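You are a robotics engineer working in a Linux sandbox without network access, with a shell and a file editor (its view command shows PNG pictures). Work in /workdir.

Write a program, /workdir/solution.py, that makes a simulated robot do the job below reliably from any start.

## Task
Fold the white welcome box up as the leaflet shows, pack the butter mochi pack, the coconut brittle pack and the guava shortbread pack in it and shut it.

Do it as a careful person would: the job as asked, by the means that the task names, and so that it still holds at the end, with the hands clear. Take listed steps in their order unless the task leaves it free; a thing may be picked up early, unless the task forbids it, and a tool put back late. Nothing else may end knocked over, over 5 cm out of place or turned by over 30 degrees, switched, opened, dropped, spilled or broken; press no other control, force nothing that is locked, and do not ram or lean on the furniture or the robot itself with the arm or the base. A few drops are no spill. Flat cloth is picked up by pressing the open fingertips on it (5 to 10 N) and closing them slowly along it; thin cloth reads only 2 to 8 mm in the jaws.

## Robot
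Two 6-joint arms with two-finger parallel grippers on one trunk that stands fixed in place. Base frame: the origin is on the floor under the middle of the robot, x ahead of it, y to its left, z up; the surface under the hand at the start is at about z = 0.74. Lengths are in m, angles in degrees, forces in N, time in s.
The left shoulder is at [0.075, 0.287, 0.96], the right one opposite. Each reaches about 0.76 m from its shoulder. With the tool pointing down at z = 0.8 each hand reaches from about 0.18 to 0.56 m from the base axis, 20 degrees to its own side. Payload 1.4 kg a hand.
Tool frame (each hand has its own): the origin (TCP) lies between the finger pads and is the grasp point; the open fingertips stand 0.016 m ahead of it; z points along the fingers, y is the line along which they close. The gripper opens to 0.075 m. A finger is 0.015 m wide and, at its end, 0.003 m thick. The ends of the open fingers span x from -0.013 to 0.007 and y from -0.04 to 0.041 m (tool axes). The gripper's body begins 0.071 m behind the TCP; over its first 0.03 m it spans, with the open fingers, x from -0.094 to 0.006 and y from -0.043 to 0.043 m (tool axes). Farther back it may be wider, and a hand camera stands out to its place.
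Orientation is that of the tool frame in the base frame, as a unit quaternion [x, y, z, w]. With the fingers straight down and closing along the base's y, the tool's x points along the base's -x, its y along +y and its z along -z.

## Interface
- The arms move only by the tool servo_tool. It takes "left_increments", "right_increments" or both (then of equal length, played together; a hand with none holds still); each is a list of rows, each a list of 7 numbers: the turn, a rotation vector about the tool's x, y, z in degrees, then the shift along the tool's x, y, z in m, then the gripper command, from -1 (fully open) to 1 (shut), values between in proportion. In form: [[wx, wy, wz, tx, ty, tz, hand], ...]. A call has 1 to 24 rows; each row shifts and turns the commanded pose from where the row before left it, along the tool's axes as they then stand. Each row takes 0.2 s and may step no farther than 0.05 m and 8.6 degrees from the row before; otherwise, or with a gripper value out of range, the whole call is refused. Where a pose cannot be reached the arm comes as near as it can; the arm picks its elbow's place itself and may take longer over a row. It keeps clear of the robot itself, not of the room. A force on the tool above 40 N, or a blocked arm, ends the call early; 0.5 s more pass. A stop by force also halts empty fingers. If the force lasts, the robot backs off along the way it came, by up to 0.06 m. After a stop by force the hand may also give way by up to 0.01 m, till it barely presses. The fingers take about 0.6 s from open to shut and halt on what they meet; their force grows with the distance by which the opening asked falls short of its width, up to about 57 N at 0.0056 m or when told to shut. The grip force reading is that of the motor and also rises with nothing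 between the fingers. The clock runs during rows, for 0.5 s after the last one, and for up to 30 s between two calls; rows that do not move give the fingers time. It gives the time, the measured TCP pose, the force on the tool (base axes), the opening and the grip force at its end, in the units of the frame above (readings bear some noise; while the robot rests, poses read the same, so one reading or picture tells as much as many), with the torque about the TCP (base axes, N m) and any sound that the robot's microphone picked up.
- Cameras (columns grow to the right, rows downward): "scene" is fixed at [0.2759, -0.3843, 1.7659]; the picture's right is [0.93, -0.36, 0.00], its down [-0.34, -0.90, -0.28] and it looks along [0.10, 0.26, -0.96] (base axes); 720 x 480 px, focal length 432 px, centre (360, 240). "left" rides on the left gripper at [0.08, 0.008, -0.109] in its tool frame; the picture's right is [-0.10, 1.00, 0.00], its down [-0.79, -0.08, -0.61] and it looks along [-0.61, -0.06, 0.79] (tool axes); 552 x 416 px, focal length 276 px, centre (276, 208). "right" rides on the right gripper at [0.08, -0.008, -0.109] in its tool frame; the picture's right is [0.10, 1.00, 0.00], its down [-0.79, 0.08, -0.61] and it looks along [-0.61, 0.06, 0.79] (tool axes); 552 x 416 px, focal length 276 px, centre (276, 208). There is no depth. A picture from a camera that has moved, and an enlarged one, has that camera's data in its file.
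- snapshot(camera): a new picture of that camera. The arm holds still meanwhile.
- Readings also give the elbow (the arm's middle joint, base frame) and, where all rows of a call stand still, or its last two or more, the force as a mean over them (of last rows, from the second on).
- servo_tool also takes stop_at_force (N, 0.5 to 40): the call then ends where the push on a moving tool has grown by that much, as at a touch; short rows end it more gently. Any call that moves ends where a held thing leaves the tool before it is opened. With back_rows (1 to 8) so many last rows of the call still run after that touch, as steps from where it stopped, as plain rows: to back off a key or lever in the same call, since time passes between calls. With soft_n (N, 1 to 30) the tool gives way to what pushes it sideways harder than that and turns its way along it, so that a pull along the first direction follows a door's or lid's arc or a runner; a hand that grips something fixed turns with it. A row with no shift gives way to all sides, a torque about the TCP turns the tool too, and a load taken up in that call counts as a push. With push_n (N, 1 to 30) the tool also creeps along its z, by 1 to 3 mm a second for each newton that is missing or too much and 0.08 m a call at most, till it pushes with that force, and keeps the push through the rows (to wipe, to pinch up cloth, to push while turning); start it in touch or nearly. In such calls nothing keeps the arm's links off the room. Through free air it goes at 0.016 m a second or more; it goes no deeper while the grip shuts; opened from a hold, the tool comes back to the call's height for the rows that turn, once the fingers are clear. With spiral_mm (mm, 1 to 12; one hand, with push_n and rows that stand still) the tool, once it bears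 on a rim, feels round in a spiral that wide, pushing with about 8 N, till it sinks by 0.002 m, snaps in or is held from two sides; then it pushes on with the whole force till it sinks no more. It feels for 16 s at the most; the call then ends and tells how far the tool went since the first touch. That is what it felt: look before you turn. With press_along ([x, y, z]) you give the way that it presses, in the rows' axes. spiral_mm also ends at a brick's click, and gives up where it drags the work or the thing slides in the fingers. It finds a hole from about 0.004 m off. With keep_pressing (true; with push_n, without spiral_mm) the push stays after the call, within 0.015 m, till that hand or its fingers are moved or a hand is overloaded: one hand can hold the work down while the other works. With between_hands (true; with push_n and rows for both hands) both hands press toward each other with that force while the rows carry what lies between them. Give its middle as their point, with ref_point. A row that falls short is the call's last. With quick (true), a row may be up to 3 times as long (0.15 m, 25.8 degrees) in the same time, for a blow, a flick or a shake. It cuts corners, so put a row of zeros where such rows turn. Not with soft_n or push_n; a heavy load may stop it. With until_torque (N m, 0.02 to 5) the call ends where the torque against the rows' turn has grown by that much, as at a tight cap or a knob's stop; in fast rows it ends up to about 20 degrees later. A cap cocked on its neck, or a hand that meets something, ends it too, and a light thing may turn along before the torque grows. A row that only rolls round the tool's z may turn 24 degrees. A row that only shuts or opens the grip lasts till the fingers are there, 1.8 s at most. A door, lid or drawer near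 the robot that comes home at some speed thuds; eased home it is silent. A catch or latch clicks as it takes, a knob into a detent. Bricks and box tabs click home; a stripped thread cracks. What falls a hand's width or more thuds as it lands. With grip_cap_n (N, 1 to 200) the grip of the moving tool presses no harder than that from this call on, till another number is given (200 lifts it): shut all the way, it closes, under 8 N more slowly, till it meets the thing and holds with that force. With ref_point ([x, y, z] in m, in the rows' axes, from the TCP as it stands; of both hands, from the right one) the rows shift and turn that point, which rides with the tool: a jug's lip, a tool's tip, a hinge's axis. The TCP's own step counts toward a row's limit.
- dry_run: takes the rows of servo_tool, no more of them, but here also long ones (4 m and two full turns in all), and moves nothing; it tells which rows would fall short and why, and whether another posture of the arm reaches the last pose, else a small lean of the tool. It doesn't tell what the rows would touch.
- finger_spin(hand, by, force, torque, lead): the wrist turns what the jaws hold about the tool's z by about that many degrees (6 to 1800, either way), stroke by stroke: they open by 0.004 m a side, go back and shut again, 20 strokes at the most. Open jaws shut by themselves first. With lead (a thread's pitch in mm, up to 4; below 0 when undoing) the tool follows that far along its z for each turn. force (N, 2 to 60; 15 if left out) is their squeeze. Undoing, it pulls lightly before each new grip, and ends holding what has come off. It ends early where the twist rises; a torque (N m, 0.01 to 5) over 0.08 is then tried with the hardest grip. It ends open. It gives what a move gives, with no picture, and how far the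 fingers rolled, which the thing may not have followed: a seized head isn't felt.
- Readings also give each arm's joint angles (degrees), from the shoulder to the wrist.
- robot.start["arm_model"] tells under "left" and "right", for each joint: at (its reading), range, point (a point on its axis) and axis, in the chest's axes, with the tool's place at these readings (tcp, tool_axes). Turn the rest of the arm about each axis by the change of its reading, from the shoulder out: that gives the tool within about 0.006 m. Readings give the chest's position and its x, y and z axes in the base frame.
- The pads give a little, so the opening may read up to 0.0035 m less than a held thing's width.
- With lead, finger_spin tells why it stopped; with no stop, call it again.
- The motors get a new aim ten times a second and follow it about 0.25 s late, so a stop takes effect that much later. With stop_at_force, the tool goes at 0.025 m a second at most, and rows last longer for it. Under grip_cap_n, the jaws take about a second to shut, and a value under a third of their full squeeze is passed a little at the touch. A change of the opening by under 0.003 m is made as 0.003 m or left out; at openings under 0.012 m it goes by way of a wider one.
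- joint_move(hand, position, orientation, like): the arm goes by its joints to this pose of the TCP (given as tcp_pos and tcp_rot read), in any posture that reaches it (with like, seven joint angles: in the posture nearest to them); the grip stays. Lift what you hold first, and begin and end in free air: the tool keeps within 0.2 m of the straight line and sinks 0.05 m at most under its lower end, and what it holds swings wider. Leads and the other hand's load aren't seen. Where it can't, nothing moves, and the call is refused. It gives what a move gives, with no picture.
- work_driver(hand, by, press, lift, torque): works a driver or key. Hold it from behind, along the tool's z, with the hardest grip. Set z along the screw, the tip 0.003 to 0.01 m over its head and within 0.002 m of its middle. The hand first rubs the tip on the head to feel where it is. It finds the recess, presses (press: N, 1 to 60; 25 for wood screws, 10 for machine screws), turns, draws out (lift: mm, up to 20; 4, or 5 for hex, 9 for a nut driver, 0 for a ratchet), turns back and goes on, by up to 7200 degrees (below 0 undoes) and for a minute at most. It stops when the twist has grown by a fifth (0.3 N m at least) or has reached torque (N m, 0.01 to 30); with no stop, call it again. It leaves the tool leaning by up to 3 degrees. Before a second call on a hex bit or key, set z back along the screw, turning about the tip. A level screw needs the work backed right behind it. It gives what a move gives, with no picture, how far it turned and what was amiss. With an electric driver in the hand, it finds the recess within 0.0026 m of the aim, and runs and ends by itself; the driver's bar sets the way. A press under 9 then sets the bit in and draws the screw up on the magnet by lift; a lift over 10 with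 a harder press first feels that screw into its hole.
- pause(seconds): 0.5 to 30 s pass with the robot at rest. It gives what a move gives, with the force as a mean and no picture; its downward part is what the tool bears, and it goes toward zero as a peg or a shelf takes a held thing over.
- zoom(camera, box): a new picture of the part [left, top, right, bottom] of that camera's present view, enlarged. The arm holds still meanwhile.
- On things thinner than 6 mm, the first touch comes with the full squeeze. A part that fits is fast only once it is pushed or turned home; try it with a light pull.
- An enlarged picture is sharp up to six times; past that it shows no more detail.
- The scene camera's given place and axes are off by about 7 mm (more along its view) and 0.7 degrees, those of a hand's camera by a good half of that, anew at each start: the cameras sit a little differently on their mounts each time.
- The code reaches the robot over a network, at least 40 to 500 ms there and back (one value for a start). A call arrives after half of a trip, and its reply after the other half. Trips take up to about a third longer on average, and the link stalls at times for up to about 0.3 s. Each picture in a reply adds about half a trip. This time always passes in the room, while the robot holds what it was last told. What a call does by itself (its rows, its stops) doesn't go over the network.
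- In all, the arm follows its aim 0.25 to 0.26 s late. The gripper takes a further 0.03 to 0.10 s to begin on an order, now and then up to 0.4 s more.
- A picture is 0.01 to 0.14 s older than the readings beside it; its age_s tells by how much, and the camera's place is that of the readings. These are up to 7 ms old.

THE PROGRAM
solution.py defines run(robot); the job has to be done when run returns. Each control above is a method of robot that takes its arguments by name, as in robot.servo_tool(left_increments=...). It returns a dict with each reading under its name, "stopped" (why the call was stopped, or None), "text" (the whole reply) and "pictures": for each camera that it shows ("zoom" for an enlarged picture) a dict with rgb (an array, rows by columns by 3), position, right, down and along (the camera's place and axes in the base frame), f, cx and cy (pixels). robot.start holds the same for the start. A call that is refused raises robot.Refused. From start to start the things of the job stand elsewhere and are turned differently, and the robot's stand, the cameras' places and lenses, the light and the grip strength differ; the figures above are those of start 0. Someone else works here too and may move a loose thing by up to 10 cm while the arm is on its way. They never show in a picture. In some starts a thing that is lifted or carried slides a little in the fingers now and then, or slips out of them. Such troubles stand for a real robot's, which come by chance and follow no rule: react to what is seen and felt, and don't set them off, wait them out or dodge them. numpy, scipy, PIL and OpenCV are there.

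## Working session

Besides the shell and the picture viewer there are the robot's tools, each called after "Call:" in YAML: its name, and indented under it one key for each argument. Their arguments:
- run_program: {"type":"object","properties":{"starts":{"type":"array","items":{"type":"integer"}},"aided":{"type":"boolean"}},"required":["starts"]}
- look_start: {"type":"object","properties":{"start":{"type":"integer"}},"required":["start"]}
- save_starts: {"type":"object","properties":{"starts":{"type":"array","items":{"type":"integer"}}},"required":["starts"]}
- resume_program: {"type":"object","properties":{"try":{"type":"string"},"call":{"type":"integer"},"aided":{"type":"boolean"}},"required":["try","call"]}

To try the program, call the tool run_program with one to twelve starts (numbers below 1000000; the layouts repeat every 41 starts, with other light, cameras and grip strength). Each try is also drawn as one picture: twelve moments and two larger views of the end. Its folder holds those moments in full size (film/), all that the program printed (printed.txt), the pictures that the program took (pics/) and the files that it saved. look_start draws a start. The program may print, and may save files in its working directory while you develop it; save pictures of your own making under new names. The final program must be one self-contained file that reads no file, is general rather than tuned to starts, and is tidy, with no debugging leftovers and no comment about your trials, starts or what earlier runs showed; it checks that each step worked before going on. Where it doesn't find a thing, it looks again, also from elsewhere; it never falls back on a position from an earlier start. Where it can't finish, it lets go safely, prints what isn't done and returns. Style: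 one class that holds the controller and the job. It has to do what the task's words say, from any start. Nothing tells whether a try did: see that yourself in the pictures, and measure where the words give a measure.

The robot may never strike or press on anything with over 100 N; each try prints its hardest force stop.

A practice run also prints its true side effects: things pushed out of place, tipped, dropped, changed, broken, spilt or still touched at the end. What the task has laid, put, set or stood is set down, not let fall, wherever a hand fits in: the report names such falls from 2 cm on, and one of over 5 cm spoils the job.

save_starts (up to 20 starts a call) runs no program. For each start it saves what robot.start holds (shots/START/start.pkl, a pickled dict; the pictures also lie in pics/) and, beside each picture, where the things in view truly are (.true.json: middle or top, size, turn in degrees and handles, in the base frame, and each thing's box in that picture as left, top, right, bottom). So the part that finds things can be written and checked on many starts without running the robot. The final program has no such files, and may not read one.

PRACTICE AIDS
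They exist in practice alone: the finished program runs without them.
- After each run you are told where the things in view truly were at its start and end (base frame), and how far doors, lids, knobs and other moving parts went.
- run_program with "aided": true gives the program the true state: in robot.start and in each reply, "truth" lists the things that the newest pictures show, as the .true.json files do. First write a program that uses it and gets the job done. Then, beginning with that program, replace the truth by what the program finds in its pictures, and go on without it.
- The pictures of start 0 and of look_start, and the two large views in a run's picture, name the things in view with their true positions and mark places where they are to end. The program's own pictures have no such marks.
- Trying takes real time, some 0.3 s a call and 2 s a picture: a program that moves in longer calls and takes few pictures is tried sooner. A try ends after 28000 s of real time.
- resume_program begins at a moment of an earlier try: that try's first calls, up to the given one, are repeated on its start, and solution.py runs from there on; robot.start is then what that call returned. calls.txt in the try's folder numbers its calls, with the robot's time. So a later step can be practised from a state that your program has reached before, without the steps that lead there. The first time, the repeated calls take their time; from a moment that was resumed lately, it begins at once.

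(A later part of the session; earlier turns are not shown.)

```bash
cd /workdir; wc -l dev/*.py; cat solution.py; cat dev/arms.py
```

```text
   450 dev/arms.py
   383 dev/arms_v1.py
   430 dev/arms_v2.py
   638 dev/box.py
   348 dev/box_v1.py
    26 dev/dbg.py
    53 dev/exp_flat.py
    25 dev/exp_views.py
   379 dev/eyes.py
    46 dev/fake.py
   172 dev/fit.py
    21 dev/geo.py
   784 dev/job.py
   642 dev/job_v1.py
   784 dev/job_v2.py
    32 dev/kin.py
   171 dev/lib.py
    10 dev/mont.py
     6 dev/off.py
    20 dev/outline.py
    28 dev/reach.py
    14 dev/rect.py
    96 dev/runner.py
    23 dev/t_cal.py
    20 dev/t_cal2.py
    27 dev/t_cal3.py
    22 dev/t_cal4.py
    14 dev/t_col.py
    21 dev/t_conv.py
    47 dev/t_design.py
    13 dev/t_dry.py
    21 dev/t_first.py
    15 dev/t_fit.py
    24 dev/t_kin.py
     8 dev/t_look.py
    13 dev/t_loose.py
    31 dev/t_outline.py
    14 dev/t_pack.py
     9 dev/t_route.py
     9 dev/t_search.py
    10 dev/t_shelf.py
    15 dev/t_sweep.py
    24 dev/t_tips.py
    13 dev/top.py
    51 dev/vis.py
  6002 total
import sys; sys.path.insert(0,'/workdir/dev')
from box import *; from runner import *
class J(Dev,Box):
    def steps(s): return [s.find_blank,s.calibrate,s.fold_sides,s.square_sides,s.fold_ears,s.reach_under,s.roll_front,s.seat,s.pack,s.fold_flap,s.fold_wings,s.raise_lid,s.swing_lid,s.shut_lid]
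def run(robot):
    j=drive(J,robot)
from eyes import *

# What may be amiss in an arm, as mean and spread: the joints' zeros (degrees), their sag (degrees per N m),
# and the shift (mm) and turn (degrees) of its camera on the mount.
FLAW_MEAN = np.r_[np.zeros(6), 0, 0.05, 0.12, 0.2, 0.6, 0, np.zeros(6)]
FLAW_SPREAD = np.r_[[1.5] * 6, 0.01, 0.03, 0.06, 0.2, 0.3, 0.01, [3] * 3, [0.35] * 3]
LEVEL = (0, 0)
FLAT = np.r_[10, 10, 4, [0.01] * len(CREASES)]


class Arms:
    def __init__(self, robot):
        self.robot = robot
        self.reading = robot.start
        chest = np.array(robot.start["chest position"])
        self.arms, self.flaws, self.mounts = {}, {}, {}
        for hand in HANDS:
            model = robot.start["arm_model"][hand]
            axes = np.array(model["axis"])[JOINTS]
            self.arms[hand] = dict(
                at=np.radians(np.array(model["at"])[JOINTS]),
                range=np.radians(np.array(model["range"])[JOINTS]),
                point=np.array(model["point"])[JOINTS] + chest,
                axis=axes / np.linalg.norm(axes, axis=1)[:, None],
                tcp=np.array(model["tcp"]) + chest,
                rot=Rotation.from_matrix(np.array(model["tool_axes"]).T).as_matrix())
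            self.flaws[hand] = FLAW_MEAN.copy()
            view, (p, rot) = make_view(robot.start["pictures"][hand], True), self.read(hand)
            self.mounts[hand] = rot.T @ (view["eye"] - p / MM), rot.T @ view["rot"]
        self.sent = {hand: self.read(hand) for hand in HANDS}
        self.command = {hand: self.pose(hand) for hand in HANDS}
        self.opening = {hand: 75.0 for hand in HANDS}
        self.shape = np.r_[450.0, -150.0, 180.0, np.zeros(len(CREASES))]
        self.heard = ""
        self.depth = 0.605
        self.places = {}
        self.row = 0.0

    # ---------------------------------------------------------------- the arms

    def read(self, hand):
        return (np.array(self.reading[hand + "_tcp_pos"]),
                Rotation.from_quat(self.reading[hand + "_tcp_rot"]).as_matrix())

    def pose(self, hand):
        """Where the tool truly is."""
        (p, rot), (shift, twist) = self.read(hand), self.error(hand, self.joints(hand))
        return p + shift, twist @ rot

    def joints(self, hand):
        return np.radians(np.array(self.reading[hand + "_joint angles"])[JOINTS])

    def width(self, hand):
        return self.reading[hand + "_grip_width"] / MM

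    def force(self, hand):
        return np.array(self.reading[hand + "_force"])

    def shoulder(self, hand):
        return self.arms[hand]["point"][0] * [1, 1, 0]

    def forward(self, hand, q):
        """Place and orientation of the tool, and a point on each joint's axis with that axis."""
        arm = self.arms[hand]
        rot, shift, points, axes = np.eye(3), np.zeros(3), [], []
        for point, axis, angle in zip(arm["point"], arm["axis"], q - arm["at"]):
            points.append(rot @ point + shift)
            axes.append(rot @ axis)
            rot = rot @ cv2.Rodrigues(axis * angle)[0]
            shift = points[-1] - rot @ point
        return rot @ arm["tcp"] + shift, rot @ arm["rot"], np.array(points), np.array(axes)

    def error(self, hand, q, flaws=None):
        """The shift and the turn from where the tool is read to where it is, at these joint angles."""
        flaws = self.flaws[hand] if flaws is None else flaws
        p, rot, points, axes = self.forward(hand, q)
        masses = [(1, 1.0, (points[1] + points[2]) / 2), (2, 1.3, 0.7 * points[2] + 0.3 * points[3]),
                  (3, 0.4, points[3]), (4, 0.4, points[4]), (5, 0.8, p - 0.1 * rot[:, 2])]
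        torque = sum(9.8 * mass * np.sum(np.cross(UP, at - points) * axes, 1) * (np.arange(6) <= joint)
                     for joint, mass, at in masses)
        true, true_rot, _, _ = self.forward(hand, q + np.radians(flaws[:6] + flaws[6:12] * torque))
        return true - p, true_rot @ rot.T

    def inverse(self, hand, p, rot, q=None):
        """Joint angles for a pose, and how far inside their ranges they are (below 0: out of reach)."""
        arm = self.arms[hand]
        low, high = arm["range"].T
        offset = np.radians(self.flaws[hand][:6])
        if q is None:
            out = p - 0.2 * rot[:, 2] - self.shoulder(hand)
            q = np.r_[np.arctan2(out[1], out[0]), np.radians([30, 100, 60, 90, 0])]
            q[0] *= np.sign(arm["axis"][0, 2])
            _, now_rot, _, axes = self.forward(hand, q)
            twist = now_rot.T @ rot
            q[5] = np.arctan2(twist[1, 0] - twist[0, 1], twist[0, 0] + twist[1, 1]) * (axes[5] @ now_rot[:, 2])
        for _ in range(30):
            now, now_rot, points, axes = self.forward(hand, q + offset)
            error = np.r_[p - now, 0.2 * np.radians(spin_of(rot @ now_rot.T))]
            if np.linalg.norm(error) < 1e-4:
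                return q, min(np.degrees(np.minimum(q - low, high - q).min()), (self.depth - points[4, 0]) / MM / 2)
            jacobian = np.vstack([np.cross(axes, now - points).T, 0.2 * axes.T])
            step = jacobian.T @ np.linalg.solve(jacobian @ jacobian.T + 1e-4 * np.eye(6), error)
            q = np.clip(q + step * min(1, 0.4 / np.abs(step).max()), low, high)
        return q, -np.linalg.norm(error) / MM

    def room(self, hand, poses):
        """The least margin of the joints along these poses, in degrees."""
        q, least = None, 180
        for pose in poses:
            q, margin = self.inverse(hand, pose[0], pose[1], q)
            least = min(least, margin)
        return least

    def within_reach(self, hand, p, rot, seed=None):
        """The place nearest to p, toward the shoulder, that the tool can take, with its joint angles."""
        back = unit((self.shoulder(hand) - p) * [1, 1, 0])
        for nearer in np.arange(0, 0.12, 0.012):
            q, margin = self.inverse(hand, p + back * nearer, rot, seed)
            if margin > 3:
                return p + back * nearer, q
        return p, self.inverse(hand, p, rot, seed)[0]

    def eased(self, hand, tip, rot, margin=8, most=64):
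        """This orientation, pointed away from the shoulder as far as the arm needs to bring the fingertips there."""
        axis, best = np.cross(tip - self.shoulder(hand), UP), (-np.inf, rot)
        for more in range(0, most, 4):
            tilted = turn(axis, more) @ rot
            spare = self.inverse(hand, tip - tilted[:, 2] * TIP, tilted)[1]
            if spare > best[0]:
                best = spare + 1, tilted
            if spare > margin:
                break
        return best[1]

    def bearing(self, hand, p, rot, force, at=None):
        """The command that makes the soft arm push with this force while the tool is at (p, rot)."""
        q, _ = self.inverse(hand, p, rot, self.joints(hand))
        now, now_rot, points, axes = self.forward(hand, q)
        at = p + rot[:, 2] * TIP if at is None else at
        torque = np.cross(axes, at + now - p - points) @ force
        bent, bent_rot, _, _ = self.forward(hand, q + torque * (1 / STIFFNESS + np.radians(self.flaws[hand][6:12])))
        return p + bent - now, bent_rot @ now_rot.T @ rot

    def rows(self, hand, way, step, sweep, count):
        """The rows that take the tool through these true poses, each with the opening to have on the way there."""
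        p0, rot0 = self.sent[hand]
        q, rows = self.joints(hand), []
        for p, rot, *opening in way:
            self.command[hand] = p, rot
            if opening:
                self.opening[hand] = float(np.clip(opening[0], 0, 75))
            q, _ = self.inverse(hand, p, rot, q)
            shift, twist = self.error(hand, q)
            p, rot = p - shift, twist.T @ rot
            angles = spin_of(rot0.T @ rot)
            n = int(max(count, np.ceil(np.linalg.norm(p - p0) / step), np.ceil(np.linalg.norm(angles) / sweep)))
            for i in range(n):
                here = rot0 @ spin(angles * i / n)
                rows.append([float(v) for v in (*angles / n, *here.T @ (p - p0) / n, 1 - self.opening[hand] / 37.5)])
            p0, rot0 = p, rot
        self.sent[hand] = p0, rot0
        return rows

    def move(self, hand, way, step=0.03, sweep=7.0, count=1, **options):
        """Runs a hand through a list of (place, orientation[, opening]); False if it fell short."""
        rows = self.rows(hand, way, step, sweep, count)
        for first in range(0, len(rows), 24):
            self.reading = self.robot.servo_tool(**{hand + "_increments": rows[first:first + 24]}, **options)
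            self.heard += "".join(line for line in self.reading["text"].splitlines() if "heard" in line)
            if self.reading["stopped"] or hand + " hand out of reach" in self.reading["text"]:
                self.sent[hand], self.command[hand] = self.read(hand), self.pose(hand)
                return False
        return True

    def shift(self, hand, by, **options):
        p, rot = self.command[hand]
        return self.move(hand, [(p + by, rot)], **options)

    def jaws(self, hand, opening, **options):
        return self.move(hand, [(*self.command[hand], opening)], **options)

    def wait(self, seconds):
        self.reading = self.robot.pause(seconds=seconds)

    def follow(self, hand, way, name=None, tries=1, limit=14, sink=3, **options):
        """Goes through the poses one by one and makes up for the soft arm's lag as it goes."""
        lag = self.command[hand][0] - self.pose(hand)[0]
        for p, rot, *opening in way:
            for _ in range(tries):
                lag = np.clip(lag / MM, [-limit, -limit, -sink], [limit, limit, 12]) * MM
                self.move(hand, [(p + lag, rot, *opening)], **{"step": 0.012, **options})
                miss = p - self.pose(hand)[0]
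                lag += 0.9 * miss
                if np.linalg.norm(miss) < 1.5 * MM:
                    break
            self.trace(name, miss, hand)

    def raised(self, hand, p, rot, height):
        """The pose over this one with the fingertips at that height or more, and its joint angles."""
        tip = p + rot[:, 2] * TIP
        tip[2] = max(tip[2], height)
        rot = self.eased(hand, tip, rot, 7, 32)
        p, q = self.within_reach(hand, tip - rot[:, 2] * TIP, rot)
        return p, rot, q

    def travel(self, hand, p, rot, opening, height=0.845):
        """Goes up to a free height, across with the wrist turning the way it can, and down to the pose."""
        for _ in range(3):
            p0, rot0 = self.pose(hand)
            self.sent[hand] = self.sent[hand] if np.linalg.norm(self.command[hand][0] - p0) < 0.03 else self.read(hand)
            start, start_rot, q0 = self.raised(hand, p0, rot0, height)
            end, end_rot, q1 = self.raised(hand, p, rot, height)
            n = int(max(1, np.ceil(np.degrees(np.abs(q1 - q0).max()) / 12)))
            way = [(start, start_rot)]
            for s in np.arange(1, n) / n:
                between = self.raised(hand, start + s * (end - start), self.forward(hand, q0 + s * (q1 - q0))[1], 0)
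                way.append((*between[:2], opening))
            way.append((end, end_rot, opening))
            shares = np.minimum(np.array([26, 14, 6, 0]) * MM / (np.linalg.norm(end - p) + 1e-6), 1)
            way += [(p + s * (end - p), rot @ spin(s * spin_of(rot.T @ end_rot))) for s in shares]
            if self.move(hand, way, step=0.035, sweep=8, grip_cap_n=200):
                return True
        return False

    def touch(self, hand, depth=16, step=1.2):
        """Lowers the hand till it bears on something; gives the TCP's height at the first touch."""
        for _ in range(int(depth / step)):
            self.shift(hand, -UP * step * MM)
            if self.force(hand)[2] > 8:
                return self.pose(hand)[0][2] + 0.2 * MM * (self.force(hand)[2] - 3)
        raise RuntimeError("the %s hand found nothing under it" % hand)

    def lift(self, hand, by=60):
        """Takes the load off a pressing hand where it stands, then raises it."""
        p, rot = self.pose(hand)
        top, _ = self.within_reach(hand, p + UP * by * MM, rot, self.joints(hand))
        self.move(hand, [(p + UP * 2 * MM, rot), (p + UP * 8 * MM, rot), (top, rot)], count=2)

    def park(self, hand, height=0.845):
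        side = 1 if hand == "left" else -1
        self.travel(hand, np.array([0.25, side * 0.42, 0.97]), frame(-UP, np.array([-1.0, -side * 0.5, 0])), 75, height)

    # ---------------------------------------------------------------- the box's frame

    def axes(self):
        return turn(UP, self.shape[2])

    def at(self, x, y, z=0.0):
        """A point of the box's frame (mm) in the base frame."""
        return UP * TABLE + (np.r_[self.shape[:2], 0] + self.axes() @ [x, y, z]) * MM

    def along(self, x, y, z=0.0):
        return self.axes() @ unit([x, y, z])

    def angle(self, name):
        return self.shape[2 + PANELS.index(name)]

    def bent(self, angles):
        """The present shape with these creases at other angles."""
        shape = self.shape.copy()
        for name, angle in angles.items():
            shape[2 + PANELS.index(name)] = angle
        return shape

    def panel(self, name, angle=None):
        """A panel's crease point and its unit vectors: to the free edge, along the crease, out of its inner face."""
        _, point, outward, _ = CREASES[name]
        rot, shift = (part[PANELS.index(name)] for part in layout(self.bent({} if angle is None else {name: angle})))
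        out = rot @ [*outward, 0]
        return (rot @ [*point, CARD / 2] + shift) * MM, out, np.cross(out, rot[:, 2]), rot[:, 2]

    # ---------------------------------------------------------------- seeing

    def camera(self, hand, tool, q, flaws):
        """Place (mm) and axes of a hand's camera, and the true TCP, from the tool's pose as it is read."""
        shift, twist = self.error(hand, q, flaws)
        p, rot = (tool[0] + shift) / MM, twist @ tool[1]
        eye, axes = self.mounts[hand]
        return dict(eye=p + rot @ (eye + flaws[12:15]), rot=rot @ spin(flaws[15:]) @ axes, pivot=p)

    def view(self, hand):
        view = make_view(self.robot.snapshot(camera=hand)["pictures"][hand], True)
        eye, axes = self.mounts[hand]
        rot = view["rot"] @ axes.T
        view.update(hand=hand, tool=((view["eye"] - rot @ eye) * MM, rot), q=self.joints(hand),
                    spread=[0.3, 0.3, 1.2, 0.3, 0.3, 0.2])
        return {**view, **self.camera(hand, view["tool"], view["q"], self.flaws[hand])}

    def overview(self, middle, size):
        """The scene camera's enlarged view of the table around this point, this far to each side."""
        whole = make_view(self.robot.start["pictures"]["scene"], False)
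        corners = pixels(whole, np.array([middle / MM + [x * size[0], y * size[1], 0] for x in (-1, 1) for y in (-1, 1)]))
        frame_size = np.array(whole["blind"].shape[::-1])
        half = frame_size * min(0.5, np.max(np.ptp(corners, axis=0) / frame_size) / 2)
        centre = np.clip((corners.max(0) + corners.min(0)) / 2, half, frame_size - half)
        reply = self.robot.zoom(camera="scene", box=[int(v) for v in (*centre - half, *centre + half)])
        view = make_view(reply["pictures"]["zoom"], False)
        return {**view, "pivot": view["eye"], "spread": [0.1, 0.1, 8, 0.01, 0.01, 0.01]}

    def locate(self, view, tries, spread, panels=None, enough=0.62):
        """The shape that fits a view best, the view put right, and the share of the box's rims that it bears out.

        Each try is a tilt of the camera and a search (reach, swing, gap); they end once the share is enough."""
        best = -np.inf, self.shape.copy(), view, 0
        for tilt, *area in tries:
            tilted = displaced(view, np.r_[0, 0, 0, tilt, 0])
            for shape in search(tilted, self.shape, *area, panels) if area else [self.shape]:
                shape, seen, _ = refine(tilted, shape, spread, panels=panels)
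                good, total = agreement(seen, shape, panels)
                if good - 0.4 * total > best[0]:
                    best = good - 0.4 * total, shape, seen, good / (total + 8)
            if best[3] > enough:
                break
        return best[1:]

    def find_blank(self):
        for hand in HANDS:
            self.park(hand)
        view = self.overview(np.array([0.45, -0.2, TABLE]), (280, 480))
        self.shape, _, share = self.locate(view, [(LEVEL, (160, 240), 54, 8)], FLAT)
        self.depth = max(self.depth, self.shape[0] * MM + 0.12)
        self.note("blank", self.shape[:3], share)
        if share < 0.6:
            raise RuntimeError("the flat box is not to be seen")

    def fit(self, view, loose):
        """The box's shape in a view and the share of its rims borne out; loose creases may be at any angle."""
        unknown = [list(CREASES).index(name) for name in loose]
        spread = np.r_[10, 10, 4, np.where(self.shape[3:] > 5, 2.5, 1)]
        tries = [(LEVEL,), (LEVEL, 30, 10, 5), (LEVEL, 128, 36, 8)]
        shape, seen, share = self.locate(view, tries, spread, ~CARRIED[:, unknown].any(1))
        while unknown:
            k, merits = unknown.pop(0), []
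            angles = np.arange(-60 if PANELS[k + 1].endswith("ear") else -4, 140, 2)
            for angle in angles:
                shape[3 + k] = angle
                good, total = agreement(seen, shape, CARRIED[:, k] & ~CARRIED[:, unknown].any(1))
                merits.append(good - 0.4 * total)
            shape[3 + k] = angles[np.argmax(merits)]
        return shape, share

    def glance(self, hand, *loose, least=0.58):
        """Takes the box's shape from the hand's picture, if that shows it plainly."""
        shape, share = self.fit(self.view(hand), loose)
        if share > least:
            self.shape = shape
        return share > least

    def look(self, hand, *loose):
        """Finds the box in the hand's picture, if need be from higher up and from other sides."""
        if self.glance(hand, *loose):
            return
        side = 1 if hand == "right" else -1
        for x, roll, least in ((0, 0, 0.55), (60, 50, 0.5), (0, -40, 0.45)):
            rot = frame(-UP, turn(UP, side * roll) @ [-1, 0, 0])
            self.hover(hand, self.at(x, side * 100, 210), rot, self.opening[hand], 0.93)
            if self.glance(hand, *loose, least=least):
                return
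        raise RuntimeError("the box is not to be made out")

    def measure(self, hand, y, *names):
        """Looks down on the box from over this y of its own, and finds the angles of these creases."""
        x = np.clip(np.mean([CREASES[name][1][0] for name in names]), -20, 65)
        self.hover(hand, self.at(x, y, 215), frame(-UP, self.along(1, 0)), 75)
        self.look(hand, *names)

    def hover(self, hand, p, rot, opening, height=0.845):
        self.travel(hand, *self.raised(hand, p, rot, height)[:2], opening, height)

    def approach(self, hand, target, opening, height=0.845):
        """Goes over the pose that target() gives, looks at the box from there, and goes down to where it then is."""
        for _ in range(4):
            p, rot = target()[:2]
            self.hover(hand, p, rot, opening, height)
            self.look(hand)
            if np.linalg.norm(target()[0] - p) < 20 * MM:
                break
        p, rot = target()[:2]
        heights = [up * MM for up in (55, 45, 30, 15, 0) if not up or self.room(hand, [(p + UP * up * MM, rot)]) > 4]
        self.travel(hand, p + UP * heights[0], rot, opening, height)
        self.follow(hand, [(p + UP * up, rot) for up in heights[1:]], "descent")

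    def calibrate(self):
        """Looks at the flat blank with both hands from several postures, and finds what is amiss in the arms."""
        sights, tips = [], {}
        stations = {"right": [(40, 0, 110, 0, 0, 90), (0, -40, 60, 0, 0, 45), (60, -40, 170, -35, -20, 45),
                              (120, 200, 110, -35, 0, 45), (120, 40, 60, 0, 25, -45), (0, -40, 60, 20, 0, -45),
                              (60, -60, 110, -30, -15, -90), (120, 160, 60, -15, 25, -90)],
                    "left": [(60, -60, 110, 10, 10, 0), (120, -20, 110, -15, -15, 0), (170, -60, 60, 45, 25, 45),
                             (0, -40, 60, 45, -20, 45), (-40, -80, 60, -15, 25, 45), (170, -200, 170, -20, 25, 0),
                             (0, -200, 110, 45, 0, -90), (120, -40, 150, -15, 25, -90)]}
        for hand, spots in stations.items():
            lights = []
            for x, y, z, lean, pitch, roll in spots:
                upright = frame(-UP, turn(UP, roll) @ [-1, 0, 0])
                rot = self.eased(hand, self.at(x, y, z), spin([-lean, -pitch, 0]) @ upright)
                if self.inverse(hand, self.at(x, y, z), rot)[1] < 3:
                    continue
                self.travel(hand, self.at(x, y, z) - rot[:, 2] * TIP, rot, 75)
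                view = self.view(hand)
                lights.append(view["light"])
                view["spread"] = [0.3, 0.3, 8, 2.5, 2.5, 0.3]
                tilts = [LEVEL] + [(3 * cos(a), 3 * sin(a)) for a in range(0, 360, 60)]
                shape, seen, _ = self.locate(view, [(tilt, 54, 9, 6) for tilt in tilts], FLAT, enough=0.8)
                shape, seen, information = refine({**seen, "spread": [8, 8, 8, 3, 3, 3]}, shape, FLAT * 1e-4)
                good, total = agreement(seen, shape)
                self.note(hand, "%.2f %.2f %d" % (0, good / max(total, 1), total), shape[:3] - self.shape[:3])
                if good > 0.8 * total > 50:
                    scatter = np.linalg.inv(information[-6:, -6:]) + np.diag([0.5] * 3 + [0.1] * 3) ** 2
                    sights.append((seen, shape, np.linalg.inv(np.linalg.cholesky(scatter))))
                    tips[hand] = {**view, "light": np.percentile(lights, 70, axis=0)}
                    self.adjust(sights, tips if len(lights) > 2 else {})
            self.park(hand)
            if sum(seen["hand"] == hand for seen, _, _ in sights) < 3:
                raise RuntimeError("the %s hand's camera cannot make out the box" % hand)

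    def adjust(self, sights, tips):
        """Fits the arms' flaws and the blank's pose to where the cameras saw themselves and the fingertips."""
        corners = np.array([[5.5, -39.5, TIP / MM], [5.5, 39.5, TIP / MM]])

        def tip_pixels(hand, flaws):
            eye, axes = self.mounts[hand]
            return pixels({**tips[hand], "eye": eye + flaws[12:15], "rot": spin(flaws[15:]) @ axes}, corners)

        seen_tips = {hand: [fingertip(tips[hand]["light"], near) for near in tip_pixels(hand, FLAW_MEAN)] for hand in tips}

        def misfits(x):
            flaws = dict(zip(HANDS, x[3:].reshape(2, -1)))
            parts = [(x[:3] - self.shape[:3]) / [30, 30, 3]] + [(f - FLAW_MEAN) / FLAW_SPREAD for f in flaws.values()]
            parts += [np.ravel(tip_pixels(hand, flaws[hand]) - seen_tips[hand]) for hand in tips]
            for seen, shape, whiten in sights:
                camera = self.camera(seen["hand"], seen["tool"], seen["q"], flaws[seen["hand"]])
                rot = turn(UP, shape[2] - x[2])
                eye = rot @ (camera["eye"] - [*x[:2], 0]) + [*shape[:2], 0]
                twist = rot @ camera["rot"] @ seen["rot"].T
                parts.append(whiten @ np.r_[eye + twist @ (seen["pivot"] - seen["eye"]) - seen["pivot"], spin_of(twist)])
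            return np.concatenate(parts)

        fit = least_squares(misfits, np.r_[self.shape[:3], np.ravel([self.flaws[hand] for hand in HANDS])],
                            loss="soft_l1", f_scale=2, max_nfev=12)
        self.shape[:3] = fit.x[:3]
        self.flaws = dict(zip(HANDS, fit.x[3:].reshape(2, -1)))
        self.command = {hand: self.pose(hand) for hand in HANDS}
        self.fitted = fit

    def note(self, *words):
        pass

    def trace(self, name, miss, hand="right"):
        pass
```

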